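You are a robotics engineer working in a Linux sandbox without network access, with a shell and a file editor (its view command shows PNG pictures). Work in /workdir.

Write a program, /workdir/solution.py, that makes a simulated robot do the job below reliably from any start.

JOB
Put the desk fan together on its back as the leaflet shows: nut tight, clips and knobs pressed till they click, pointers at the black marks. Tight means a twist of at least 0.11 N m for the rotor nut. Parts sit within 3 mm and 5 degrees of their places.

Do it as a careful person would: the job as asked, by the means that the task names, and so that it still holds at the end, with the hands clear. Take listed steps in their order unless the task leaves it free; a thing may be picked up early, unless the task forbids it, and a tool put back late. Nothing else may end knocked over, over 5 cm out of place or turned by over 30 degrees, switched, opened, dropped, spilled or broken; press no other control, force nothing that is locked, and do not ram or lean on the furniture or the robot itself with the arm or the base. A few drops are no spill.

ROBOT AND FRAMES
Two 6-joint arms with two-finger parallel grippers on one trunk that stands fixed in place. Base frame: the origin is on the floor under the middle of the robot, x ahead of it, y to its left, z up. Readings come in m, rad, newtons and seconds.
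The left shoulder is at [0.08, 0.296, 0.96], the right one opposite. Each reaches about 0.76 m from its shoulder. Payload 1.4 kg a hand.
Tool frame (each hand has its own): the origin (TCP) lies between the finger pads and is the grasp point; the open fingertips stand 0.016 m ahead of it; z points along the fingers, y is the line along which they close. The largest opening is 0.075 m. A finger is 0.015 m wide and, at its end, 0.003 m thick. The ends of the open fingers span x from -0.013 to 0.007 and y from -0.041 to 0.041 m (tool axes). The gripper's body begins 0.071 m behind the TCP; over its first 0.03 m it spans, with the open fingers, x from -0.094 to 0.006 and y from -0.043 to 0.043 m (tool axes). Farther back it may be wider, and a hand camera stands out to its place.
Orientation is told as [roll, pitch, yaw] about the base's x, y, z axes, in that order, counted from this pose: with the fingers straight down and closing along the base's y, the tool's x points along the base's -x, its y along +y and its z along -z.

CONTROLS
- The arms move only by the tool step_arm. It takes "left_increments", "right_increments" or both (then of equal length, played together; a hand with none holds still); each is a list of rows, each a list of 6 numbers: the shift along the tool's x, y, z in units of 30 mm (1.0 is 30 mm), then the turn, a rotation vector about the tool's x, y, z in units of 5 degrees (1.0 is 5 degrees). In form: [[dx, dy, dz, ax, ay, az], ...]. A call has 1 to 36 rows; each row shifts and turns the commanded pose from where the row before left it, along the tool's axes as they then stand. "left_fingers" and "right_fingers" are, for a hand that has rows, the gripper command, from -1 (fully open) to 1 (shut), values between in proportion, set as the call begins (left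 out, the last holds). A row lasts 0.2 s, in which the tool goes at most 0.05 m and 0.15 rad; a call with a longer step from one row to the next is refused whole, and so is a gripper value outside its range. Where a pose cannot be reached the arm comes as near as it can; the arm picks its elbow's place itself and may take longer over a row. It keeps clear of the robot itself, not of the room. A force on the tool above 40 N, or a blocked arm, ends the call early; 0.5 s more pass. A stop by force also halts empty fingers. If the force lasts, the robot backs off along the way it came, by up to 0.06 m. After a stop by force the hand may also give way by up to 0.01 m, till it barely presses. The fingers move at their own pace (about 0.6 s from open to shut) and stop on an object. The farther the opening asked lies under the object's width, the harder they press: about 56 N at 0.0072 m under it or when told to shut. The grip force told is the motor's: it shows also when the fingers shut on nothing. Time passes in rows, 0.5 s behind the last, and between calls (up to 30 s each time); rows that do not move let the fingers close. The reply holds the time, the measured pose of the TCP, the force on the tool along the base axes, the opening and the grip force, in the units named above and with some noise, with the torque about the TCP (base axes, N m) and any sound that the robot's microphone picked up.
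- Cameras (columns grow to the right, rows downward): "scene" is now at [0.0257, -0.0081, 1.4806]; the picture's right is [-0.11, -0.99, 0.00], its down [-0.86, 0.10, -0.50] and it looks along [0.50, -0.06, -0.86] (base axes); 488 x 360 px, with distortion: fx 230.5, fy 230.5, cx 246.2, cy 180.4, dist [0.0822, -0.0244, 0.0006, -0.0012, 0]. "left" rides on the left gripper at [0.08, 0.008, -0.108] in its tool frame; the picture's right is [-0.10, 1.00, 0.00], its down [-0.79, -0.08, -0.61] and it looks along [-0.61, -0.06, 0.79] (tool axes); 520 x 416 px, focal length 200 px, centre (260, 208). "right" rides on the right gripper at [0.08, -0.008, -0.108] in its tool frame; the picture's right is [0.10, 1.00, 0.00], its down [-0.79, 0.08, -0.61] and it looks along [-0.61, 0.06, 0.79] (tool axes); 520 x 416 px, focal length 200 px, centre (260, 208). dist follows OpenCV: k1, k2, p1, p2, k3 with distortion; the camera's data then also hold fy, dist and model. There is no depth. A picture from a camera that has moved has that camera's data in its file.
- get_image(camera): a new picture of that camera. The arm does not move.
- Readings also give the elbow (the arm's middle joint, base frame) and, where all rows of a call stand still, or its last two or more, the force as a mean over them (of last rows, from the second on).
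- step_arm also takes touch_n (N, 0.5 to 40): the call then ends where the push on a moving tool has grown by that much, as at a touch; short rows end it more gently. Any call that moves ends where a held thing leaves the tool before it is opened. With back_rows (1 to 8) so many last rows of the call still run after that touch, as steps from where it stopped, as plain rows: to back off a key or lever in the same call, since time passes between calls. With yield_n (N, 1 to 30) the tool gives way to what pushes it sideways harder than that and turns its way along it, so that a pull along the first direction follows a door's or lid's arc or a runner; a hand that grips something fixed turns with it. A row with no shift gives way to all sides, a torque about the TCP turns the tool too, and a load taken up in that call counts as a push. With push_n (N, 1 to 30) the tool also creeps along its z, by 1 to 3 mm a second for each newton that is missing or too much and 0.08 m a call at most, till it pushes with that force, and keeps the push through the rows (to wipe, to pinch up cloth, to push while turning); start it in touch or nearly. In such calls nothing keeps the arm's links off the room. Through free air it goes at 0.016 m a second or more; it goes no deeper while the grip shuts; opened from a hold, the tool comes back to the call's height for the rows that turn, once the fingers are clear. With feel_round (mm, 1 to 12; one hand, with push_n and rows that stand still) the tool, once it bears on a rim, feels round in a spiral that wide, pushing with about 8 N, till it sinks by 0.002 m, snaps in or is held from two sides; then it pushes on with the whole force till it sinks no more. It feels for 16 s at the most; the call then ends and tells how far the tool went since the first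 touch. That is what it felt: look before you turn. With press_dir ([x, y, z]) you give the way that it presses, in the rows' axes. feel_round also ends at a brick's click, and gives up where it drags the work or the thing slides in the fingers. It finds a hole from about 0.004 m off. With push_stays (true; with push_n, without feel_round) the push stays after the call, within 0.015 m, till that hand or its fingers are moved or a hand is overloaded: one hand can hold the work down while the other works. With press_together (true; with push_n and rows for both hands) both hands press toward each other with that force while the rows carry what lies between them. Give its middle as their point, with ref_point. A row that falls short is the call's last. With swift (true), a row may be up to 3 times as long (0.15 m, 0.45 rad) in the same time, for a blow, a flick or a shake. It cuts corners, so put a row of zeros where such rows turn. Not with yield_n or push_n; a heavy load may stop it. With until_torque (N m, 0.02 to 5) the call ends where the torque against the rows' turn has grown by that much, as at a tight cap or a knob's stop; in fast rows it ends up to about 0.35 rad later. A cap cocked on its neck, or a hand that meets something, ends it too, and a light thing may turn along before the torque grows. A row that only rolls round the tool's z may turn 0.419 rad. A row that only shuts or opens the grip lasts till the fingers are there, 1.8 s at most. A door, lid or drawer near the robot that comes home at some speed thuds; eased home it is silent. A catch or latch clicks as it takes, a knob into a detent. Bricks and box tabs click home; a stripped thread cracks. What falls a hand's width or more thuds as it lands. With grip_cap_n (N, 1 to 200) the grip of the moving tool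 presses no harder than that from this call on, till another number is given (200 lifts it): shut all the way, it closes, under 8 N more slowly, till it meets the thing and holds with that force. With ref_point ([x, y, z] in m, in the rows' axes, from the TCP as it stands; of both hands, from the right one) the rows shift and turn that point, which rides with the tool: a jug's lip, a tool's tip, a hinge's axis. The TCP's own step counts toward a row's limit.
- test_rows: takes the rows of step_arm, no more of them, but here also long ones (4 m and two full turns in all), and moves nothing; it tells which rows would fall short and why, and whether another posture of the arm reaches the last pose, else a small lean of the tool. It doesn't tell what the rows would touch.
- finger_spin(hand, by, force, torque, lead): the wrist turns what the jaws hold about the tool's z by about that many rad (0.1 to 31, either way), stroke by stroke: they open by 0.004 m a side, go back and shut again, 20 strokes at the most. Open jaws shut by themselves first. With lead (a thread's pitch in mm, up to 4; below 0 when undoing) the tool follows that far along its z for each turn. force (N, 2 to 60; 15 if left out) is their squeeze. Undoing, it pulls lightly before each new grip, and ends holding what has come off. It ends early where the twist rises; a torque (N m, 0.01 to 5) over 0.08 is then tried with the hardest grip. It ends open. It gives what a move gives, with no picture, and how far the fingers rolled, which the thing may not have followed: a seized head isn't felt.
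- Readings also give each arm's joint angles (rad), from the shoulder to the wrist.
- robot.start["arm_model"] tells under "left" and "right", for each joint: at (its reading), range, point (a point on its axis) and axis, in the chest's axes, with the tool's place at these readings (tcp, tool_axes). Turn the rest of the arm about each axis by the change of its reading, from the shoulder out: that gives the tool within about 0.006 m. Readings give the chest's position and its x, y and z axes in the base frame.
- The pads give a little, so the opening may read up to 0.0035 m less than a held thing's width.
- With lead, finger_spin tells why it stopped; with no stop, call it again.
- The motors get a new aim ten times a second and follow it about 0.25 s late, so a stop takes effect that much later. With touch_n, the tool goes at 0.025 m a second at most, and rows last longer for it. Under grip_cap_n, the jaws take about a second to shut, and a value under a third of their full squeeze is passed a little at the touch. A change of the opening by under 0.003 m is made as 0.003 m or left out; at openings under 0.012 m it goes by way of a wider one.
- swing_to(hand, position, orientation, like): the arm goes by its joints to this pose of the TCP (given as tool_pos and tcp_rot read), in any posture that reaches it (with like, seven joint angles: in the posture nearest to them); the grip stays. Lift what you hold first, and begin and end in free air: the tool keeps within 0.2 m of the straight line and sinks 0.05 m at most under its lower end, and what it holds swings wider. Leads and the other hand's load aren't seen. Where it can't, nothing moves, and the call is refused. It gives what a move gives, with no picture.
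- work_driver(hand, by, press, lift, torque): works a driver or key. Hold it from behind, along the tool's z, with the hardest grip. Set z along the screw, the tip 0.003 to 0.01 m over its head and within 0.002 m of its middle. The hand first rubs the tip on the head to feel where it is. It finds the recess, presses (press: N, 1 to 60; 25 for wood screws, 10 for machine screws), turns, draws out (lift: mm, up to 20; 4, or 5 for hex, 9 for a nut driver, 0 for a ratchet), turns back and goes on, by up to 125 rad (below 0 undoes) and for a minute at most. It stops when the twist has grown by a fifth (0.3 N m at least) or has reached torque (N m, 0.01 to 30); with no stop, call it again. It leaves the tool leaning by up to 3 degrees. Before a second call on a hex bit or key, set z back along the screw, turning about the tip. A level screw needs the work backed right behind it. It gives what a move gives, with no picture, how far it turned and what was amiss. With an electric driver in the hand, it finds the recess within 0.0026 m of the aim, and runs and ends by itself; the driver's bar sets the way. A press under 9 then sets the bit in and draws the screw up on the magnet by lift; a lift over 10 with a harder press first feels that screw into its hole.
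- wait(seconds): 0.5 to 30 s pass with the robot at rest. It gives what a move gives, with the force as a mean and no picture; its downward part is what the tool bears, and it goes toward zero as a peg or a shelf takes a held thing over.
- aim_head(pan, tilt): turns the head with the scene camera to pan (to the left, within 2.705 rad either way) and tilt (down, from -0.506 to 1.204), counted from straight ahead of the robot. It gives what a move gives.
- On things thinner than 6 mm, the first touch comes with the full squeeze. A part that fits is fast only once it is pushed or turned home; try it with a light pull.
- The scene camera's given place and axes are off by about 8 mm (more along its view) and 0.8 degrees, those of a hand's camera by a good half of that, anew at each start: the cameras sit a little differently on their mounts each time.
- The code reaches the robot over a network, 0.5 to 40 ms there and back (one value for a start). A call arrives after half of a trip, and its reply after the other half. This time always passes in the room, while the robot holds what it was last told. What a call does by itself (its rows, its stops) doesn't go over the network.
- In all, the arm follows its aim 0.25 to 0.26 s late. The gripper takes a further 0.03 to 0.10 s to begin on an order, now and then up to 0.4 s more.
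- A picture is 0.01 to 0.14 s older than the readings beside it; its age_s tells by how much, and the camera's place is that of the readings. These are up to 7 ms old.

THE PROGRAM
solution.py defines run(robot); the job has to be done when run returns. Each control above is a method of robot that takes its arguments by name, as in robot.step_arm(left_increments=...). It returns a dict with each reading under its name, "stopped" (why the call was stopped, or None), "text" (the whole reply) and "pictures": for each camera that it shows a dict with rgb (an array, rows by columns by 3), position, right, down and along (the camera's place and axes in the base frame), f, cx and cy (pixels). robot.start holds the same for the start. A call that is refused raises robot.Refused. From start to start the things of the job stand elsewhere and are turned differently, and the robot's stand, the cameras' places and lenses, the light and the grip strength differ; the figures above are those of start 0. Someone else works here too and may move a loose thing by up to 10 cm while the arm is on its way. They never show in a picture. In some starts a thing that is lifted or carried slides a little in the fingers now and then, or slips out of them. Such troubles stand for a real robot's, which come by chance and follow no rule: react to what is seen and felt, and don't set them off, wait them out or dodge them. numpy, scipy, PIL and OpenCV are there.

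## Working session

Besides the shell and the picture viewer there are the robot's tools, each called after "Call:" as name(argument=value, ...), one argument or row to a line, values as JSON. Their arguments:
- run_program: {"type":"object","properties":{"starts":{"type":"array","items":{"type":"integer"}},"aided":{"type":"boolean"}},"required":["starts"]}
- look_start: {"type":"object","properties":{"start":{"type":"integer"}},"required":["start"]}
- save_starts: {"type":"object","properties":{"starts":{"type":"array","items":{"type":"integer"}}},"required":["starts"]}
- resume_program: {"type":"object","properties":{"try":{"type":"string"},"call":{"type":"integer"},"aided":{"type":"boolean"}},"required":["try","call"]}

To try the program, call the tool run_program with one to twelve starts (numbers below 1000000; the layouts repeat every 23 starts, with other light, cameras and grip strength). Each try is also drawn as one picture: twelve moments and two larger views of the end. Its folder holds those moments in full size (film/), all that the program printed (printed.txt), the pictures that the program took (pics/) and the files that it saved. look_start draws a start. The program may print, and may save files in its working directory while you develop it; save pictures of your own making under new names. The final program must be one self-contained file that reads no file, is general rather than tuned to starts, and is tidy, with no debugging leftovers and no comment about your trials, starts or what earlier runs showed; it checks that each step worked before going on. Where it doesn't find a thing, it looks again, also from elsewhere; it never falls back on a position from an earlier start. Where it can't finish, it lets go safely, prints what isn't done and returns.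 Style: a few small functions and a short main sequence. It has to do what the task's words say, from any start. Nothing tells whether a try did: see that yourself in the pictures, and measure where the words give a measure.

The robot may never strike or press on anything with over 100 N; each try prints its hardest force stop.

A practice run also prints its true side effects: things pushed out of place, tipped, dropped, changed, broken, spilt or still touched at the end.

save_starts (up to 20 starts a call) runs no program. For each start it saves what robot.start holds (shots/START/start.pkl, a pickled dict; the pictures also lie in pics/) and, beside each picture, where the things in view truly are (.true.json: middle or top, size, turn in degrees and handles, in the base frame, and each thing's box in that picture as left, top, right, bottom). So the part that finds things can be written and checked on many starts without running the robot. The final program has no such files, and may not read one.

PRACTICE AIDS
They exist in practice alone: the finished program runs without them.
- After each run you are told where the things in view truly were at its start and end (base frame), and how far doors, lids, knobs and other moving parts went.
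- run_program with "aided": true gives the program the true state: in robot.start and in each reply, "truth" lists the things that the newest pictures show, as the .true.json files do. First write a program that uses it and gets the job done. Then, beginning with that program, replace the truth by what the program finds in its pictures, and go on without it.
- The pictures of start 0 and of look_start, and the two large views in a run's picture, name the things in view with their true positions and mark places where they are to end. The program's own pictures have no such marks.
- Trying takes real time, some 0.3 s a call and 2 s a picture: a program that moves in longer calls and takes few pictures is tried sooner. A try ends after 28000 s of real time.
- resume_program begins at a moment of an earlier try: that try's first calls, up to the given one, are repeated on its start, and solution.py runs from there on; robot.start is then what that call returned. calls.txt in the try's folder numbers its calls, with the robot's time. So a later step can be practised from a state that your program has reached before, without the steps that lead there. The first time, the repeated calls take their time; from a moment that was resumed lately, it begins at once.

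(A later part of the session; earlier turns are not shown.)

```bash
cd /workdir && cat src/h_steps.py; cat dev/build.sh dev/full.py
```

```text
def locate_case(bench):
    """Find the case with the head's camera, turning the head if need be."""
    for pan, tilt in ((0, 0.85), (0, 1.0), (0.3, 0.85), (-0.3, 0.85)):
        bench.robot.aim_head(pan=pan, tilt=tilt)
        if bench.find_case():
            return
    raise Trouble("the case isn't to be seen")


def survey(bench):
    """Find the case and the parts, and learn where the cameras and the arms truly are."""
    for arm in bench.arms:
        arm.swing(arm.aim(over(bench, arm, *PARKED)))
    locate_case(bench)
    for arm in bench.arms[::-1]:
        calibrated, sightings = False, 0
        for lookout in LOOKOUTS:
            go_above(bench, arm, over(bench, arm, *lookout), opening=0.075)
            calibrated = calibrated or bench.calibrate(arm)
            view = bench.look(arm)
            note_parts(bench, view, KINDS)
            sightings += view.sighted
            say(" survey", arm.side, calibrated, view.sighted, bench.last.count, round(bench.last.share, 2), mm(twist(bench.case)))  #dev
            if calibrated and sightings >= 2 and lookout is not LOOKOUTS[1]:
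                break
        else:
            raise Mishap(f"the {arm.side} camera doesn't show the case")
    bench.home = bench.case
    say(" loose", *["%s %s" % (part.kind.name, mm(twist(part.pose))[[0, 1, 2, 3, 4]].round().astype(int)) for part in bench.loose])  #dev


def pull_case(bench):
    """Bring the case near enough for the wrist to turn freely over the fan's shaft."""
    drag_case(bench, upright(bench.home[:3, 3] + [-0.085, -0.005, 0]))


def turn_case(bench):
    """Turn the case so that its knob shafts are in the left arm's reach, with all pegs over the board."""
    drag_case(bench, upright(bench.home[:3, 3] + [-0.05, 0.01, 0], np.pi / 2))


def lay_in(bench, kind, seat, entry):
    """Put on a part that sits by its own weight."""
    arm = take(bench, kind, seat)
    seat = engage(bench, arm, seat, entry, 0.004)
    if entry > seat[2, 3] + 0.01:
        touch(bench, arm, seat)
    release(arm)
    bench.loosen(0.002, 0.02)
    found = examine(bench, arm, kind, seat)
    if found is None:
        raise Mishap(f"the {kind.name} isn't on its seat")
    if norm((found - seat)[:3, 3]) > 0.003 or norm(found[:2, 2]) > 0.05:
        note(bench, Part(kind, bench.case @ found))
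        raise Mishap(f"the {kind.name} doesn't sit flat")
    bench.fitted.append(Part(kind, seat))


def fit_rotor(bench):
    pull_case(bench)
    lay_in(bench, ROTOR, ROTOR_SEAT, THREAD_TOP)


def start_nut(bench):
    """Set the nut on the thread and give it its first turn."""
    arm = take(bench, NUT, NUT_SEAT)
    engage(bench, arm, NUT_SEAT, THREAD_TOP, 0.0012)
    axis = shift((arm.pose @ arm.held)[:3, 3])
    tools = [axis @ upright((0, 0, 0), -yaw) @ inv(axis) @ arm.pose for yaw in np.arange(0.08, 1.3, 0.08)]
    arm.lead([arm.q] + [arm.aim(T) for T in takewhile(lambda T: easy(arm, T), tools)], 6, until_torque=0.16)
    bench.fitted.append(Part(NUT, NUT_SEAT))
    release(arm)


def fit_nut(bench):
    """Screw the nut down stroke by stroke. Pushing on it keeps the case from turning along.

    A stroke that ends by torque is followed by a short one without that limit. If the whole case then turns, the nut is tight.
    """
    pull_case(bench)
    if bench.fitted[-1].kind is not NUT:
        start_nut(bench)
    middle = shift(0.0025 * UP) @ NUT_SEAT
    home = (bench.case @ middle)[:3, 3]
    arm, tilt, headings = plan_turning(bench, NUT, home, 3.2)
    grips = [grip_pose(NUT, heading, tilt) for heading in headings]
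    say("turning", arm.side, len(grips), np.degrees(tilt))  #dev
    if norm(arm.pose[:2, 3] - home[:2]) > 0.03:
        go_above(bench, arm, shift(home) @ grips[len(grips) // 2], opening=opening_for(NUT))
    stopped = proved = False
    for _ in range(int(60 / (headings[0] - headings[-1]))):
        first = len(grips) // 2 if stopped or proved else 0
        for grip in (grips[len(grips) // 2], grips[first]):
            arm.move(shift(home + 0.025 * UP) @ grip)
        bench.loosen(0.004, 0.1)
        yaw = yaw_of(bench.case)
        found = examine(bench, arm, NUT, middle)
        if found is None:
            raise Mishap("the nut isn't to be seen on the thread")
        if proved and wrap(yaw_of(bench.case) - yaw) < -0.08:
            if found[2, 3] > NUT_SEAT[2, 3] + 0.002:
                raise Trouble("the nut is stuck on the thread")
            return
        drift = (bench.case @ middle)[:3, 3] - home
        if stopped:
            stroke(arm, NUT, [shift(home + drift) @ grip for grip in grips[first:first + 3]], 10)
            stopped, proved = False, True
        else:
            tools = [shift(home + drift * share) @ grip for share, grip in zip(np.linspace(1, 0, len(grips) - first), grips[first:])]
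            stopped, proved = stroke(arm, NUT, tools, 15, until_torque=0.16), False
    raise Mishap("the nut doesn't get tight")


def fit_grille(bench):
    turn_case(bench)
    lay_in(bench, GRILLE, GRILLE_SEAT, CASE_TOP)


def snap_on(bench, kind, peg):
    """Press a clip or a knob onto its peg till it clicks."""
    arm = take(bench, kind, shift((*peg, CASE_TOP)))
    seat = engage(bench, arm, shift((*peg, CASE_TOP)), PEG_TOP, 0.003)
    for force in (14, 19, 23, 27):
        if "snap" not in arm.heard:
            arm.press(force)
    say("  pressed", arm.heard, arm.force, mm(gap_to(seat, inv(bench.case) @ bench.watch(arm).pose @ inv(arm.mount) @ arm.held)))  #dev
    if "snap" not in arm.heard:
        raise Mishap(f"the {kind.name} doesn't click")
    bench.pegs.remove(peg)
    bench.fitted.append(Part(kind, seat))
    release(arm)
    bench.loosen(0.002, 0.02)
    examine(bench, arm, kind, seat)  #dev


def fit_clip(bench, pin):
    if pin in bench.pegs:
        snap_on(bench, CLIP, pin)


def fit_knob(bench, kind, shaft):
    """Press a knob on, then turn it till its pointer is at the mark, along the case's x axis."""
    if shaft in bench.pegs:
        snap_on(bench, kind, shaft)
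    seat = shift((*shaft, CASE_TOP))
    arm, tilt, headings = plan_turning(bench, kind, (bench.case @ seat)[:3, 3], 1.7)
    middle, span = np.mean(headings), headings[0] - headings[-1]
    for attempt in range(8):
        above = shift((bench.case @ seat)[:3, 3] + 0.03 * UP)
        if norm((arm.pose - above)[:2, 3]) > 0.03:
            go_above(bench, arm, above @ grip_pose(kind, middle, tilt), opening=opening_for(kind))
        arm.move(above @ grip_pose(kind, middle, tilt))
        found = examine(bench, arm, kind, seat)
        if found is None:
            raise Mishap(f"the {kind.name}'s pointer isn't to be seen")
        error = yaw_of(found)
        say("  pointer", np.degrees(error).round(1))  #dev
        if abs(error) < np.radians(2):
            return
        arc = np.linspace(0.5, -0.5, int(min(abs(error), span) / 0.1) + 3) * np.clip(error, -span, span)
        arm.move(above @ grip_pose(kind, middle + arc[0], tilt))
        bench.watch(arm)
        stroke(arm, kind, [shift((bench.case @ seat)[:3, 3]) @ grip_pose(kind, middle + yaw, tilt) for yaw in arc], 5)
        bench.loosen(0.002, 0.02)
    raise Mishap(f"the {kind.name}'s pointer doesn't stay at the mark")


def recover(bench):
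    """Empty the hands, lift them, and make sure of where the case is."""
    arm = max(bench.arms, key=lambda arm: arm.pose[0, 3])
    if arm.holds:
        put_aside(bench, arm)
    arm.kind = None
    arm.press(0)
    arm.grip(max(arm.gap, 0.044))
    lift(bench, arm)
    if not bench.look(arm).sighted:
        go_above(bench, arm, over(bench, arm, *LOOKOUTS[1]))
        if not bench.look(arm).sighted:
            park(bench, arm)
            locate_case(bench)


def persist(bench, step, *args):
    """Do a step, and try again after a mishap."""
    for attempt in range(7):
        try:
            if attempt:
                recover(bench)
            return step(bench, *args)
        except Mishap as mishap:
            print(f"Trying again: {mishap}.")
            say("MISHAP", mishap)  #dev
    raise Trouble("it failed too often")


def withdraw(bench):
    """Set down what is still held, and take both hands clear."""
    for arm in bench.arms:
        try:
            if arm.holds:
                put_aside(bench, arm)
            park(bench, arm)
        except (Trouble, bench.robot.Refused) as trouble:
            print(f"The {arm.side} hand stays where it is: {trouble}.")


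STEPS = [("survey", survey), ("rotor", fit_rotor), ("nut", fit_nut), ("grille", fit_grille),
         *((f"clip {i + 1}", fit_clip, pin) for i, pin in enumerate(PINS)),
         *((kind.name, fit_knob, kind, shaft) for kind, shaft in zip(KNOBS, SHAFTS))]


def run(robot):
    bench = Bench(robot)
    for i, (name, *step) in enumerate(STEPS):
        try:
            persist(bench, *step)
        except (Trouble, robot.Refused) as trouble:
            print(f"Stopped at the {name}: {trouble}. Not done: {', '.join(step[0] for step in STEPS[max(i, 1):])}.")
            break
    else:
        print("The fan is put together.")
    withdraw(bench)
#!/bin/bash
# usage: build.sh [experiment file [checkpoint file]]; without arguments: the final program
cd /workdir
if [ -z "$1" ]; then cat src/*.py | grep -v '#dev$' > solution.py; else cat src/*.py dev/log.py "$1" > solution.py; fi
if [ -n "$2" ]; then echo "STATE='$(base64 -w0 $2)'" >> solution.py; fi
python -c "import ast;ast.parse(open('/workdir/solution.py').read())"
def run(robot):
    robot=Logged(robot); first=0
    if 'STATE' in globals():
        bench=restore(robot); first=bench.step
    else: bench=Bench(robot)
    for i,(name,*step) in list(enumerate(STEPS))[first:]:
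        bench.step=i; checkpoint(bench); say('=====',name)
        try: persist(bench,*step)
        except (Trouble,robot.Refused) as trouble:
            print('STOPPED at',name,trouble); say('GAVE UP',trouble); break
    else: print('done')
    withdraw(bench)
    if _T[0]:
        robot.aim_head(pan=0,tilt=0.85); robot.get_image(camera='scene')
        say('FINAL',*['%s:%s'%(k.name[:2],rel(k,T)[5:]) for k,T in [(ROTOR,ROTOR_SEAT),(NUT,NUT_SEAT),(GRILLE,GRILLE_SEAT)]+[(CLIP,shift((*p,CASE_TOP))) for p in PINS]+[(k,shift((*p,CASE_TOP))) for k,p in zip(KNOBS,SHAFTS)]])
```

```bash
cd /workdir && ls runs | tail -20; cat dev/log.py; cat dev/tl.py dev/pv.py dev/ov.py dev/ed.py dev/env.py dev/sum.py
```

```text
032_start6
033_start10
033_start11
033_start12
033_start4
033_start5
033_start7
033_start8
033_start9
034_start10
035_start10
036_start10
037_start10
037_start14
037_start15
037_start16
037_start17
037_start18
037_start19
037_start5
import pickle,base64,zlib
_out=open('dbg.txt','w')
np.set_printoptions(linewidth=200,suppress=True,precision=4)
def say(*a): print(_N[0],*a,file=_out,flush=True)
def mm(x): return np.r_[np.asarray(x)[:3]*1000,np.degrees(np.asarray(x)[3:])].round(1)
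def AT(x,y,z,h,t): return pose(attitude(np.radians(h),np.radians(t)),(x,y,z))
_N=[0]; _T=[None]
class Logged:
    def __init__(s,robot):
        s._r=robot; s.start=robot.start; s.Refused=robot.Refused; s._f=open('log.pkl','wb')
        pickle.dump(('start',{},robot.start,None),s._f)
    def __getattr__(s,name):
        f=getattr(s._r,name)
        def g(*a,**k):
            r=f(*a,**k); _N[0]+=1
            pickle.dump((name,k,r,None),s._f); s._f.flush()
            if r.get('truth'): _T[0]=r['truth']
            if r.get('stopped'): say('STOPPED',r['stopped'])
            if r.get('heard'): say('HEARD',r['heard'])
            return r
        return g
def true(name):
    c=[x for x in _T[0] or [] if 'case' in x['name']]
    W=upright(np.r_[c[0]['centre'][:2],0.748],np.radians(c[0]['yaw']+90))@shift([-0.025,0,0]) if c else np.eye(4)
    for x in _T[0] or []:
        if name in x['name'] and 'centre' in x: say('   TRUE',x['name'],x['centre'],'yaw',x['yaw'],'tilt',x.get('tilt'),x.get('foot_top_z'),'rel',(apply(inv(W),x['centre'])*1000).round(1))
def _plain(x):
    if isinstance(x,Kind): return ('KIND',x.name)
    if isinstance(x,Part): return ('PART',x.kind.name,x.pose)
    if isinstance(x,list): return [_plain(y) for y in x]
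    return x
def _rich(x):
    K={k.name:k for k in (ROTOR,NUT,GRILLE,CLIP)+KNOBS}
    if isinstance(x,tuple) and isinstance(x[0],str): return K[x[1]] if x[0]=='KIND' else Part(K[x[1]],x[2])
    if isinstance(x,list): return [_rich(y) for y in x]
    return x
def checkpoint(b):
    st=[{k:_plain(v) for k,v in o.__dict__.items() if k not in('robot','arms','left','right','last','reply')} for o in (b,b.left,b.right)]
    open('ck_%d.pkl'%_N[0],'wb').write(pickle.dumps((_N[0],st)))
def restore(robot):
    _N[0],st=pickle.loads(base64.b64decode(STATE))
    b=Bench.__new__(Bench); b.arms=b.left,b.right=Arm.__new__(Arm),Arm.__new__(Arm)
    for o,d in zip((b,b.left,b.right),st):
        o.__dict__.update({k:_rich(v) for k,v in d.items()}); o.robot=robot; o.__dict__.setdefault('bend',np.zeros(6))
    return b
def show(view,*fits):
    S=3; im=cv2.resize((view.image*(0.75+0.25*view.free[...,None])).clip(0,255).astype(np.uint8)[:,:,::-1],None,fx=S,fy=S,interpolation=cv2.INTER_CUBIC)
    for fit in fits:
        X=apply(fit.pose,fit.edges[:,:3])
        for i,p in enumerate(view.project(X)):
            if X[i,2]>0.02 and np.abs(p).max()<2000:
                x,y=np.round((p+0.5)*S-0.5).astype(int).tolist()
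                cv2.rectangle(im,(x,y),(x+1,y+1),(0,0,255) if fit.hit[i] else (0,255,255),-1)
    cv2.imwrite('ov_%03d.jpg'%_N[0],im[::-1,::-1],[1,92])
_lk=open('looks.pkl','wb')
def keep(b,arm,view):
    d=dict(view.__dict__); d['image']=view.image.astype(np.float16); d['free']=view.free.astype(np.uint8)
    pickle.dump(dict(n=_N[0],view=d,case=b.case,tool=arm.pose,held=arm.held,kind=arm.kind and arm.kind.name,gap=arm.gap,mount=arm.mount,truth=_T[0],side=arm.side,play=arm.play,offset=arm.offset,q=arm.q,bend=arm.bend,fitted=[(p.kind.name,p.pose) for p in b.fitted]),_lk); _lk.flush()

_NAMES={'rotor':'fan rotor','nut':'rotor nut','grille':'front grille','clip':'grille clip','blue knob':'speed knob','orange knob':'timer knob'}
_HALF={'rotor':0.012,'nut':0.007,'grille':0.010,'clip':0.006,'blue knob':0.008,'orange knob':0.008}
def rel(kind,T):
    c=[x for x in _T[0] or [] if 'case' in x['name']]
    if not c: return ''
    W=upright(np.r_[c[0]['centre'][:2],0.748],np.radians(c[0]['yaw']+90))@shift([-0.025,0,0])
    P=[((apply(inv(W),x['centre'])-T[:3,3]-_HALF[kind.name]*UP)*1000,x) for x in _T[0] if x['name']==_NAMES[kind.name]]
    if not P: return ''
    p,x=min(P,key=lambda a:norm(a[0]))
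    return 'TRUE %s t%d y%d'%(p.round().astype(int),x['tilt'],wrap(x['yaw']-c[0]['yaw'],360))
# usage: tl.py run from to [name]: timeline of calls with poses and the true place of a thing
exec(open('/workdir/dev/env.py').read())
run=sorted(glob.glob('/workdir/runs/%s'%sys.argv[1]))[-1]; a,b=int(sys.argv[2]),int(sys.argv[3]); name=sys.argv[4] if len(sys.argv)>4 else None
first=int(open(run+'/dbg.txt').readline().split()[0])
last=None
for i,(n,k,r,_) in enumerate(load(run+'/log.pkl')):
    i+=first
    if not a<=i<=b: continue
    s=''
    if n=='get_image': s=k['camera']
    else:
        side=k.get('hand') or ('left' if 'left_increments' in k else 'right')
        s='%s %s rot%s gap%.4f F%s'%(side[0],(np.array(r[side+'_tool_pos'])*1000).round().astype(int),np.degrees(r[side+'_tcp_rot']).round().astype(int),r[side+'_finger_gap'],np.round(r[side+'_force']).astype(int))
    t=[(x['centre'],x['yaw'],x.get('tilt')) for x in r.get('truth') or [] if name and name in x['name'] and 'centre' in x]
    print(i,n[:5],s,r.get('heard') or '',(r.get('stopped') or '')[-60:],t if t and t!=last else ''); last=t or last
# usage: pv.py run cols scale n1 n2 ...: the program's pictures, upright
import sys,cv2,numpy as np,glob
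sys.path.insert(0,'/workdir/dev')
from rd import load
run=sorted(glob.glob('/workdir/runs/%s'%sys.argv[1]))[-1]; cols,sc=int(sys.argv[2]),float(sys.argv[3]); ims=[]
first=int(open(run+'/dbg.txt').readline().split()[0]); L=list(load(run+'/log.pkl'))
for n in sys.argv[4:]:
    (c,p),=L[int(n)-first][2]['pictures'].items(); im=np.ascontiguousarray(p['rgb'][:,:,::-1])
    im=cv2.resize(im if c=='scene' else im[::-1,::-1],(int(520*sc),int(416*sc)),interpolation=cv2.INTER_AREA); cv2.putText(im,n,(3,14),0,0.5,(0,255,255),1); ims.append(im)
while len(ims)%cols: ims.append(ims[0]*0)
cv2.imwrite('/workdir/v/a.png',np.vstack([np.hstack(ims[i:i+cols]) for i in range(0,len(ims),cols)]))
import sys,cv2,numpy as np,glob
# usage: ov.py cols scale x0,y0,x1,y1 run n1 n2 ...
cols,sc=int(sys.argv[1]),float(sys.argv[2]); a,b,c,d=map(int,sys.argv[3].split(','))
run=sorted(glob.glob('/workdir/runs/%s*'%sys.argv[4].replace('last','')))[-1]; ims=[]
for n in sys.argv[5:]:
    im=cv2.resize(cv2.imread(run+'/ov_%03d.jpg'%int(n))[b:d,a:c],None,fx=sc,fy=sc,interpolation=cv2.INTER_AREA); cv2.putText(im,n,(3,14),0,0.5,(0,255,255),1); ims.append(im)
while len(ims)%cols: ims.append(ims[0]*0)
cv2.imwrite('/workdir/v/a.png',np.vstack([np.hstack(ims[i:i+cols]) for i in range(0,len(ims),cols)]))
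import glob
def _f(k): return glob.glob('/workdir/src/%s_*.py'%k)[0] if len(k)==1 else k
def sub(f,a,b,n=1):
    f=_f(f); s=open(f).read(); assert s.count(a)>=1,(f,a); open(f,'w').write(s.replace(a,b) if n==0 else s.replace(a,b,n))
def cut(f,a,b,new):
    f=_f(f); s=open(f).read(); i=s.index(a); j=s.index(b,i+1) if b else len(s); open(f,'w').write(s[:i]+new+s[j:])
import sys,glob,pickle,time,json,os
sys.path.insert(0,'/workdir/dev')
from rd import load
for _f in sorted(glob.glob('/workdir/src/*.py')): exec(compile(open(_f).read(),_f,'exec'))
np.set_printoptions(linewidth=200,suppress=True,precision=4)
def draw(view,T,E,S=2,im=None,hit=None,col=(0,0,255)):
    if im is None: im=cv2.resize((view.image*(0.6+0.4*view.free[...,None])).clip(0,255).astype(np.uint8)[:,:,::-1],None,fx=S,fy=S,interpolation=cv2.INTER_CUBIC)
    X=apply(T,E[:,:3])
    for i,p in enumerate(view.project(X)):
        if X[i,2]>0.02 and np.abs(p).max()<2000:
            x,y=np.round((p+0.5)*S-0.5).astype(int).tolist()
            cv2.rectangle(im,(x,y),(x+(S>2),y+(S>2)),col if hit is None or hit[i] else (0,255,255),-1)
    return im
def grid(ims,cols,out='/workdir/v/a.png'):
    H=max(i.shape[0] for i in ims);W=max(i.shape[1] for i in ims)
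    ims=[cv2.copyMakeBorder(np.ascontiguousarray(i),0,H-i.shape[0],0,W-i.shape[1],0) for i in ims]
    while len(ims)%cols: ims.append(np.zeros_like(ims[0]))
    cv2.imwrite(out,np.vstack([np.hstack(ims[i:i+cols]) for i in range(0,len(ims),cols)]))
def mm(x): return np.r_[np.asarray(x)[:3]*1000,np.degrees(np.asarray(x)[3:])].round(1)
def truth(s):
    T={}
    for f in glob.glob(f'/workdir/shots/{s}/pics/*.true.json'):
        t=json.load(open(f))
        for x in (t if isinstance(t,list) else t['things']):
            if 'centre' in x: T[(x['name'],tuple(x['centre']))]=x
    return list(T.values())
def views():
    for n,d,th,W in pickle.load(open('/tmp/views.pkl','rb')):
        v=View.__new__(View); v.__dict__=d; yield n,v,th,W
def say(*a): pass
def show(*a): pass
def keep(*a): pass
KINDS={k.name:k for k in (ROTOR,NUT,GRILLE,CLIP)+KNOBS}
def looks(run):
    for d in load(glob.glob('/workdir/runs/%s*/looks.pkl'%run)[0] if '/' not in run else run+'/looks.pkl'):
        v=View.__new__(View); v.__dict__=d['view']; v.image=v.image.astype(np.float32); v.free=v.free.astype(np.float32); d['view']=v; yield d
import sys,glob,re
n=int(sys.argv[1]) if len(sys.argv)>1 else 1
for run in sorted(glob.glob('/workdir/runs/*'))[-n:]:
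    try: lines=open(run+'/dbg.txt').read().split('\n')
    except Exception as e: print(run,e); continue
    out=[]
    for l in lines:
        w=l.split()
        if len(w)<2: continue
        if w[1]=='=====': out.append('|'+w[2][:2]+(w[3] if w[2]=='clip' else '')+'@'+w[0])
        elif w[1]=='peck': out[-1]+='.'
        elif w[1]=='firm': out[-1]+='f'
        elif w[1]=='gauge': out[-1]+='g'
        elif w[1]=='drag': out[-1]+='d'
        elif w[1]=='pointer': out[-1]+='p'
        elif w[1]=='search': out[-1]+='s'
        elif w[1]=='MISHAP': out.append('[%s %s]'%(w[0],' '.join(w[2:]).replace('the ','')))
        elif w[1]=='GAVE': out.append('**'+l+'**')
        elif w[1]=='STOPPED' and 'torque' not in l: out.append('{%s %s}'%(w[0],l.split('):')[-1].split(';')[0][:50]))
        elif w[1]=='HEARD' and w[2]!='snap': out.append('<%s %s>'%(w[0],' '.join(w[2:])))
        elif w[1]=='FINAL': out.append('\n    '+re.sub(r'\[ *','[',re.sub(r'  +',' ',l)))
    print(run.split('/')[-1],' '.join(out))
```

```bash
cd /workdir && for d in runs/037*; do echo "== $d"; grep -n -B3 -A1 "isn't where" $d/dbg.txt | cut -c1-200; done
```

```text
== runs/037_start10
97-366   pressed snap [-2.  -1.4 18.1] [-0.2 -0.8  0.9 -0.   0.9  0.1]
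98-370   examine True 46 0.72 [-0.2 -0.2  1.9  0.  -0.  -0. ] TRUE [0 0 0] t0 y-175
99-370 ===== clip 3
100:374 MISHAP the clip isn't where it was
101:382 MISHAP the clip isn't where it was
102-391 pick clip left 3.02 [490.6 229.4 748.3   0.1   0.   -0. ] [-36.  40.]
--
142-477   search left (0.42, 0.15, 0.15, -25, 3) 0
143-478   search right None 0
144-482   search right (0.44, 0.28, 0.24, 0, 15) 1
145:485 MISHAP the clip isn't where it was
146-492 pick clip right 0.85 [ 622.9 -366.3  741.    -0.     0.1   -0. ] [-0. 24.]
== runs/037_start14
11-36  case [-2.   1.7  0.5  0.   0.   0.8]
12-40 pick rotor left 1.66 [650.8 164.1 745.3   0.1   0.1  53.8] [ 0. 32.]
13-42   refit False 23 0.16 [ -0.4   0.2   1.9   0.4  -0.7 -15.7]
14:44 MISHAP the rotor isn't where it was
15-48   search left None 0
== runs/037_start15
21-59 ===== nut
22-62 pick nut left 0.37 [543.2 189.4 742.6   0.    0.1   0. ] [ 0. 16.]
23-64   refit False 8 0.12 [-2.4 -1.8 -0.4 -0.  -0.1 -0. ]
24:66 MISHAP the nut isn't where it was
25-71 pick nut left 0.86 [611.1 178.8 745.    0.1   0.1   0. ] [ 0. 24.]
== runs/037_start16
11-36  case [-4.   3.7  1.   0.   0.   1.5]
12-40 pick rotor left 1.41 [641.2 172.8 746.4   0.    0.2  54.7] [-12.  32.]
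13-42   refit False 21 0.15 [  0.2  -0.9  -2.1   2.7   0.8 -48.9]
14:44 MISHAP the rotor isn't where it was
15-48   search left None 0
== runs/037_start17
93-352   pressed snap [-0.9 -0.2 18.2] [ 0.2 -1.2  0.2 -0.3 -0.1 -0.2]
94-356   examine True 50 0.78 [-0.9 -0.6  1.7  0.  -0.1  0. ] TRUE [1 0 0] t0 y-164
95-356 ===== clip 3
96:360 MISHAP the clip isn't where it was
97-367 pick clip right 1.56 [ 519.7 -185.7  744.9   -0.1    0.1   -0. ] [-0. 28.]
98-369   refit False 10 0.16 [ 1.9 -4.5  0.3  0.1 -0.1  0. ]
99:371 MISHAP the clip isn't where it was
100-376 pick clip right 1.62 [ 507.6 -284.7  745.1   -0.     0.    -0. ] [-0. 28.]
== runs/037_start18
11-34  case [-2.  -1.6  0.5  0.   0.  -1. ]
12-36 pick rotor left 1.46 [657.  256.9 748.1  -0.1  -0.1  53.4] [-12.  32.]
13-38   refit False 31 0.22 [  1.4  -5.2  -0.1  -2.5   0.2 -38.3]
14:40 MISHAP the rotor isn't where it was
15-45 pick rotor left 1.91 [678.  219.8 748.5  -0.2  -0.3  53. ] [ 0. 36.]
== runs/037_start19
54-266 ===== grille
55-266 drag right 22 22 [  0.   91.5  62.   -0.  150.2  -0. ]
56-281  case [ 1.3  0.1 -0.8  0.   0.   1.8]
57:284 MISHAP the grille isn't where it was
58-289 pick grille right 1.03 [ 636.  -311.2  751.    -0.6   -0.5   -3.1] [-0. 28.]
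--
75-327   pressed snap [ 0.7  0.3 18.2] [ 0.1 -0.4  0.1 -0.   0.  -0. ]
76-331   examine True 51 0.8 [-0.1 -0.1  0.3  0.  -0.  -0. ] TRUE [ 0 -1  0] t0 y-153
77-331 ===== clip 2
78:335 MISHAP the clip isn't where it was
79:343 MISHAP the clip isn't where it was
80-352 pick clip left 1.85 [502.6 130.5 747.6   0.    0.   -0. ] [ 0. 32.]
--
89-369   pressed snap [-1.6  3.3 10.4] [-0.  -0.3 -0.5  0.3 -0.7  0. ]
90-373   examine True 52 0.81 [ 0.1 -0.2  0.6  0.  -0.   0. ] TRUE [0 0 0] t0 y148
91-373 ===== clip 3
92:379 MISHAP the clip isn't where it was
93-384 pick clip right 1.64 [ 503.6 -228.   749.3   -0.1   -0.     0. ] [-0. 24.]
--
104-407 ===== clip 4
105-408   search right None 0
106-411   search right (0.44, 0.28, 0.24, 0, 15) 1
107:414 MISHAP the clip isn't where it was
108:422 MISHAP the clip isn't where it was
109-428   search right None 0
110-430   search right (0.44, 0.28, 0.24, 0, 15) 1
111:433 MISHAP the clip isn't where it was
112-440 pick clip right 2.35 [ 602.2 -453.4  742.3    0.     0.1    0. ] [-0. 36.]
== runs/037_start5
20-57 ===== nut
21-60 pick nut left 0.47 [528.3 154.4 743.2   0.    0.1   0. ] [12. 16.]
22-62   refit False 5 0.08 [ 0.7 -3.9  0.7 -0.  -0.1 -0. ]
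23:64 MISHAP the nut isn't where it was
24-69 pick nut left 3.28 [567.4 121.1 746.7   0.1   0.    0. ] [-48.  40.]
```

```bash
cd /workdir && python dev/tl.py 037_start14 36 52 "fan rotor"; python dev/tl.py 037_start15 60 72 "rotor nut"; python dev/tl.py 037_start19 279 290 "front grille"; grep -n "loose" runs/037_start19/dbg.txt runs/037_start10/dbg.txt runs/037_start17/dbg.txt; python dev/tl.py 037_start19 331 440 "grille clip" | grep "\[(" | cut -c1-330
```

```text
36 get_i right   [([0.649, 0.161, 0.76], -90.0, 0)]
37 step_ r [ 330 -357 1000] rot[  0 -10   2] gap0.0440 F[-1  1 -3]   
38 swing l [330 362 996] rot[  2 -10  -2] gap0.0750 F[2 0 0]   
39 step_ l [628 170 884] rot[  1 -33 -14] gap0.0490 F[-7  2 -1]   
40 get_i left   
41 step_ l [648 162 809] rot[  2 -33 -15] gap0.0490 F[-7  2  0]   [([0.606, 0.192, 0.76], -89.0, 0)]
42 get_i left   
43 step_ l [637 165 879] rot[  2 -32 -15] gap0.0490 F[-1  1 -2]   
44 get_i left   
45 step_ l [638 165 882] rot[  2 -32 -14] gap0.0490 F[-6  2 -1]   
46 step_ l [638 165 882] rot[  2 -32 -14] gap0.0490 F[-5  0 -1]   
47 get_i left   
48 get_i left   
49 step_ l [440 279 985] rot[  1 -16  -2] gap0.0490 F[ 8 -1  2]   
50 get_i left   
51 step_ l [596 198 885] rot[  1 -24 -24] gap0.0490 F[-6  2 -1]   
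52 get_i left   
60 step_ l [482  44 880] rot[  0 -30  -1] gap0.0496 F[-1  0 -2]   [([0.535, 0.2, 0.755], 180.0, 0)]
61 step_ l [536 196 882] rot[ -1 -14   3] gap0.0426 F[-10   2  -2]   
62 get_i left   
63 step_ l [537 202 790] rot[ -1 -14  -9] gap0.0426 F[0 0 1]   [([0.603, 0.191, 0.755], -174.0, 0)]
64 get_i left   
65 step_ l [536 202 877] rot[ -1 -14  -9] gap0.0426 F[ 5 -1 -1]   
66 get_i left   
67 step_ l [536 201 877] rot[ -1 -13  -9] gap0.0426 F[-1  0  0]   
68 step_ l [536 201 877] rot[ -1 -13  -9] gap0.0426 F[-1  1  0]   
69 get_i left   
70 step_ l [587 193 880] rot[ -1 -22  -8] gap0.0426 F[-10   1  -1]   
71 get_i left   
72 step_ l [605 192 792] rot[ -1 -23  -8] gap0.0426 F[-8  1  0]   
279 step_ r [424 -35 814] rot[ -3 -33  95] gap0.0440 F[0 0 0]   [([0.644, -0.271, 0.758], -90.0, 0)]
280 step_ r [424 -36 886] rot[ -3 -32  94] gap0.0440 F[-3 -2 -3]   
281 get_i right   
282 step_ r [ 633 -236  892] rot[  2 -32   5] gap0.0540 F[-10  -1  -2]   
283 get_i right   
284 get_i right   
285 step_ r [ 634 -236  893] rot[  2 -32   5] gap0.0540 F[4 0 1]   
286 step_ r [ 634 -236  893] rot[  2 -32   5] gap0.0540 F[4 1 2]   
287 get_i right   
288 step_ r [ 639 -273  890] rot[  1 -32   2] gap0.0540 F[5 1 1]   
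289 get_i right   
290 step_ r [ 644 -274  812] rot[  1 -32   2] gap0.0540 F[-5  0  1]   
runs/037_start19/dbg.txt:8:21  loose clip [477 162 744   0   0] grille [ 633 -274  746    0    0] clip [ 482 -269  748    0    0] clip [ 498 -204  746    0    0] clip [ 607 -415  743    0    0] rotor [660 136 748   0   0] nut [544  73 746   0   0] clip [500 138 749   0   0] blue knob [561 214 746   0   0] orange knob [488 203 748   0   0]
runs/037_start10/dbg.txt:8:21  loose grille [ 670 -214  753    0    0] clip [ 531 -288  755    0    0] clip [ 534 -145  753    0    0] clip [ 614 -381  751    0    0] orange knob [452 304 752   0   0] rotor [650 240 749   0   0] nut [541 168 745   0   0] clip [490 228 752   0   0] blue knob [533 295 748   0   0]
runs/037_start17/dbg.txt:8:21  loose grille [ 659 -272  749    0    0] clip [ 508 -268  751    0    0] clip [ 523 -202  749    0    0] clip [ 511 -418  745    0    0] orange knob [469 268 747   0   0] rotor [649 181 747   0   0] nut [539 109 743   0   0] clip [490 171 748   0   0] blue knob [533 237 746   0   0]
331 get_i right   [([0.509, -0.201, 0.754], 180.0, 0), ([0.442, 0.024, 0.822], -148.0, 0), ([0.623, -0.413, 0.746], -141.0, 0), ([0.489, 0.159, 0.754], 180.0, 0)]
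356 step_ l [488 161 760] rot[  3 -28 -20] gap0.0297 F[0 0 1]   [([0.509, -0.201, 0.754], 180.0, 0), ([0.442, 0.024, 0.822], -148.0, 0), ([0.623, -0.413, 0.746], -141.0, 0), ([0.489, 0.158, 0.754], 180.0, 0)]
357 step_ l [487 162 874] rot[  3 -28 -21] gap0.0297 F[ 1  0 -3]   [([0.509, -0.201, 0.754], 180.0, 0), ([0.442, 0.024, 0.822], -148.0, 0), ([0.623, -0.413, 0.746], -141.0, 0), ([0.488, 0.159, 0.867], 180.0, 0)]
358 step_ l [ 453 -106  878] rot[  3 -28 -49] gap0.0297 F[-4  4 -1]   [([0.509, -0.201, 0.754], 180.0, 0), ([0.442, 0.024, 0.822], -148.0, 0), ([0.623, -0.413, 0.746], -141.0, 0), ([0.451, -0.112, 0.867], 152.0, 1)]
360 step_ l [ 456 -109  867] rot[  3 -29 -49] gap0.0297 F[-2  4  2]   [([0.509, -0.201, 0.754], 180.0, 0), ([0.442, 0.024, 0.822], -148.0, 0), ([0.623, -0.413, 0.746], -141.0, 0), ([0.454, -0.115, 0.856], 152.0, 0)]
362 step_ l [ 454 -109  853] rot[  3 -29 -49] gap0.0297 F[ 3 -2  1]   [([0.509, -0.201, 0.754], 180.0, 0), ([0.442, 0.024, 0.822], -148.0, 0), ([0.623, -0.413, 0.746], -141.0, 0), ([0.451, -0.115, 0.842], 151.0, 0)]
364 step_ l [ 454 -108  839] rot[  3 -29 -49] gap0.0297 F[-1  2  1]   [([0.509, -0.201, 0.754], 180.0, 0), ([0.442, 0.024, 0.822], -148.0, 0), ([0.623, -0.413, 0.746], -141.0, 0), ([0.451, -0.115, 0.829], 151.0, 0)]
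365 step_ l [ 455 -108  838] rot[  3 -29 -49] gap0.0297 F[1 0 4]   [([0.509, -0.201, 0.754], 180.0, 0), ([0.442, 0.024, 0.822], -148.0, 0), ([0.623, -0.413, 0.746], -141.0, 0), ([0.452, -0.115, 0.828], 152.0, 1)]
367 step_ l [ 453 -106  830] rot[  3 -28 -49] gap0.0297 F[-2  3 10] snap  [([0.509, -0.201, 0.754], 180.0, 0), ([0.442, 0.026, 0.822], -149.0, 0), ([0.623, -0.413, 0.746], -141.0, 0), ([0.452, -0.114, 0.822], 152.0, 0)]
370 step_ l [ 455 -108  832] rot[  3 -28 -49] gap0.0297 F[-7  9 -2]   [([0.509, -0.201, 0.754], 180.0, 0), ([0.442, 0.025, 0.822], -149.0, 0), ([0.623, -0.413, 0.746], -141.0, 0), ([0.452, -0.114, 0.822], 152.0, 0)]
388 step_ r [ 506 -198  771] rot[  1 -27  12] gap0.0297 F[-2 -1  1]   [([0.51, -0.201, 0.754], -180.0, 0), ([0.442, 0.025, 0.822], -149.0, 0), ([0.623, -0.413, 0.746], -141.0, 0), ([0.452, -0.114, 0.822], 152.0, 0)]
389 step_ r [ 503 -199  885] rot[  1 -27  12] gap0.0297 F[-1  0 -2]   [([0.506, -0.202, 0.866], -180.0, 1), ([0.442, 0.025, 0.822], -149.0, 0), ([0.623, -0.413, 0.746], -141.0, 0), ([0.452, -0.114, 0.822], 152.0, 0)]
390 step_ r [ 582 -103  890] rot[  1 -28  28] gap0.0297 F[-2 -1  0]   [([0.586, -0.109, 0.871], -165.0, 0), ([0.442, 0.025, 0.822], -149.0, 0), ([0.623, -0.413, 0.746], -141.0, 0), ([0.452, -0.114, 0.822], 152.0, 0)]
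392 step_ r [ 588 -102  874] rot[  1 -28  28] gap0.0297 F[-8 -2 -1]   [([0.592, -0.106, 0.855], -164.0, 0), ([0.442, 0.025, 0.822], -149.0, 0), ([0.623, -0.413, 0.746], -141.0, 0), ([0.452, -0.114, 0.822], 152.0, 0)]
394 step_ r [ 585 -103  854] rot[  1 -27  28] gap0.0297 F[3 2 1]   [([0.588, -0.108, 0.834], -164.0, 1), ([0.442, 0.025, 0.822], -149.0, 0), ([0.623, -0.413, 0.746], -141.0, 0), ([0.452, -0.114, 0.822], 152.0, 0)]
396 step_ r [ 586 -102  862] rot[  1 -28  28] gap0.0297 F[4 2 0]   [([0.589, -0.106, 0.841], -164.0, 0), ([0.442, 0.025, 0.822], -149.0, 0), ([0.623, -0.413, 0.746], -141.0, 0), ([0.452, -0.114, 0.822], 152.0, 0)]
398 step_ r [ 587 -100  846] rot[  1 -28  28] gap0.0297 F[-4 -2  0]   [([0.591, -0.105, 0.826], -164.0, 0), ([0.442, 0.026, 0.822], -149.0, 0), ([0.623, -0.413, 0.746], -141.0, 0), ([0.452, -0.114, 0.822], 152.0, 0)]
399 step_ r [ 586 -102  841] rot[  1 -27  28] gap0.0297 F[6 0 6]   [([0.589, -0.106, 0.823], -164.0, 0), ([0.441, 0.026, 0.822], -149.0, 0), ([0.623, -0.413, 0.746], -141.0, 0), ([0.45, -0.114, 0.822], 151.0, 0)]
402 step_ r [ 584 -103  834] rot[  1 -26  28] gap0.0297 F[ 3  0 18] snap  [([0.589, -0.106, 0.822], -164.0, 0), ([0.441, 0.026, 0.822], -149.0, 0), ([0.623, -0.413, 0.746], -141.0, 0), ([0.449, -0.114, 0.822], 151.0, 0)]
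404 step_ r [ 586 -102  841] rot[  1 -27  28] gap0.0297 F[2 1 1]   [([0.589, -0.106, 0.822], -163.0, 0), ([0.441, 0.026, 0.822], -149.0, 0), ([0.623, -0.413, 0.746], -141.0, 0), ([0.45, -0.114, 0.822], 151.0, 0)]
```

```bash
cd /workdir && sed -n 55,140p runs/037_start19/dbg.txt | cut -c1-160
```

```text
266 drag right 22 22 [  0.   91.5  62.   -0.  150.2  -0. ]
281  case [ 1.3  0.1 -0.8  0.   0.   1.8]
284 MISHAP the grille isn't where it was
289 pick grille right 1.03 [ 636.  -311.2  751.    -0.6   -0.5   -3.1] [-0. 28.]
291   refit True 129 0.81 [-0.5  0.  -1.3  0.1  0.2  0.1]
293   gap 0.0385 [-1.4 -0.6  2. ] [-0.2 -2.4  0.1]
296   hold False True 104 104 0.81 [ 0.4 -0.  -0.5  0.1  0.1  0. ]
298   hold False True 100 100 0.78 [-0.   0.   0.   0.1  0.   0. ]
300   hover [-0.  -0.4 14.4]
303   peck 0 [-0.7  1.1 -5.4] [-3.3 -1.5  3.4] TRUE [ 0  1 -6] t0 y-60
307   examine True 139 0.86 [-0.3  0.3  0.2  0.2 -0.  -0. ] TRUE [0 1 0] t0 y-60
307 ===== clip 1
310 pick clip right 0.79 [ 484.5 -293.2  748.8    0.    -0.    -0. ] [ 0. 12.]
312   refit True 57 0.89 [ 0.6 -2.1 -0.  -0.  -0.2 -0. ]
314   gap 0.0293 [1.5 0.6 3.2] [-0.3 -2.   0.5]
317   hold False True 27 27 0.93 [ 0.2 -0.  -0.   0.   0.  -0. ]
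319   hold False True 27 27 0.93 [-0. -0. -0.  0. -0. -0.]
321   hover [-0.1 -0.6 12.4]
324   peck 0 [-0.2 -0.2 -6.3] [-0.5 -0.9  4.1] TRUE [ 0  0 -6] t1 y-153
326 HEARD snap
327   pressed snap [ 0.7  0.3 18.2] [ 0.1 -0.4  0.1 -0.   0.  -0. ]
331   examine True 51 0.8 [-0.1 -0.1  0.3  0.  -0.  -0. ] TRUE [ 0 -1  0] t0 y-153
331 ===== clip 2
335 MISHAP the clip isn't where it was
343 MISHAP the clip isn't where it was
352 pick clip left 1.85 [502.6 130.5 747.6   0.    0.   -0. ] [ 0. 32.]
354   refit True 57 0.89 [ 0.9 -0.3 -1.7  0.   0.1  0. ]
356   gap 0.0297 [-0.3  0.   1.1] [-1.3  0.4 -0. ]
359   hold False True 33 33 0.97 [ 1.1 -0.2  1.   0.   0.2 -0. ]
361   hold False True 34 34 1.0 [-0.2 -0.1  0.3  0.   0.1 -0. ]
363   hover [-0.8  0.2 12.6]
366   peck 0 [-1.4 -0.3 -1.4] [ 1.1 -0.5  3.8] TRUE [ 1  1 -1] t1 y147
367 HEARD snap
368   firm 0 [-0.2 -0.3 -7.8] [-1.6  3.3 10.4] TRUE [ 0  0 -8] t0 y148
369   pressed snap [-1.6  3.3 10.4] [-0.  -0.3 -0.5  0.3 -0.7  0. ]
373   examine True 52 0.81 [ 0.1 -0.2  0.6  0.  -0.   0. ] TRUE [0 0 0] t0 y148
373 ===== clip 3
379 MISHAP the clip isn't where it was
384 pick clip right 1.64 [ 503.6 -228.   749.3   -0.1   -0.     0. ] [-0. 24.]
386   refit True 56 0.86 [-1.1 -1.6 -1.4  0.1 -0.   0. ]
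388   gap 0.0297 [-1.9 -1.4  1.3] [-1.9 -0.9 -0.3]
391   hold False True 32 32 1.0 [-0.   0.1  0.8  0.   0.2 -0. ]
393   hold False True 32 32 1.0 [-0.   0.1  0.2  0.   0.  -0. ]
395   hover [-1.9  2.2  2.9]
397   hover [-0.6  0.4 10.1]
400   peck 0 [ 0.4 -0.  -7.3] [5.5 0.5 6.1] TRUE [ 0  0 -6] t0 y-167
402 HEARD snap
403   pressed snap [ 2.9  0.2 18.2] [ 0.2 -0.4 -1.   0.5 -0.   0.2]
407   examine True 50 0.77 [ 0.2  0.1  0.  -0.   0.  -0. ] TRUE [0 0 0] t0 y-166
407 ===== clip 4
408   search right None 0
411   search right (0.44, 0.28, 0.24, 0, 15) 1
414 MISHAP the clip isn't where it was
422 MISHAP the clip isn't where it was
428   search right None 0
430   search right (0.44, 0.28, 0.24, 0, 15) 1
433 MISHAP the clip isn't where it was
440 pick clip right 2.35 [ 602.2 -453.4  742.3    0.     0.1    0. ] [-0. 36.]
442   refit True 48 0.75 [-0.   2.1 -0.1 -0.  -0.1  0. ]
444   gap 0.0297 [-2.3 -0.7  2.1] [-1.3  1.2  0.1]
447   hold False True 35 36 1.0 [ 0.2  0.1  0.9 -0.   0.3 -0. ]
449   hold False True 35 35 1.0 [-0.5 -0.   0.4 -0.   0.2  0. ]
451   hover [-3.3 -0.   8.3]
453   hover [-1.5 -1.6 11.2]
455   hover [-1.7  0.3 10.7]
458   peck 0 [-0.9 -0.4 -1.1] [6.7 4.5 5. ] TRUE [-2  2  0] t1 y-99
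459 HEARD snap
460   firm 0 [-0.3  0.1 -7.8] [-3.7 -2.1  9. ] TRUE [-1  1 -7] t0 y-99
461   pressed snap [-3.7 -2.1  9. ] [-0.4  0.5  0.2  0.4 -0.1  0. ]
465   examine True 51 0.78 [ 0.  -0.1  0.2  0.1  0.   2.9] TRUE [0 1 0] t0 y-99
465 ===== blue knob
470 pick blue knob left 0.51 [563.3 209.6 744.5   0.1   0.1  67.4] [-24.  16.]
472   refit True 54 0.83 [-1.1 -0.4  2.3 -0.2 -0.3 -1.5]
474   gap 0.0267 [-2.  -0.6  1.3] [-1.5 -0.7 -0.4]
477   hold False True 28 29 0.93 [ 1.2 -0.2  0.5  0.   0.1 -0. ]
479   hold False True 29 29 0.94 [ 0.1 -0.  -0.  -0.  -0.   0. ]
481   hover [ 0.6 -1.3 12. ]
483   hover [ 0.6 -1.3 10.2]
485   hover [-0.2 -0.8 10.3]
488   peck 0 [-0.8 -1.3 -3.2] [-3.   2.7  2.9] TRUE [-1  1 -1] t0 y2
489 HEARD snap
490   pressed snap [ 0.3 -0.4 12.5] [-0.8 -1.2 -0.9  0.2 -0.  -0.1]
494   examine True 53 0.83 [-0.1 -0.1  0.2  0.  -0.   0.4] TRUE [ 0 -1  0] t0 y1
496   examine True 49 0.77 [-0.2 -0.1  0.   0.  -0.   0.3] TRUE [ 0 -1  0] t0 y1
496   pointer 1.8
496 ===== orange knob
```

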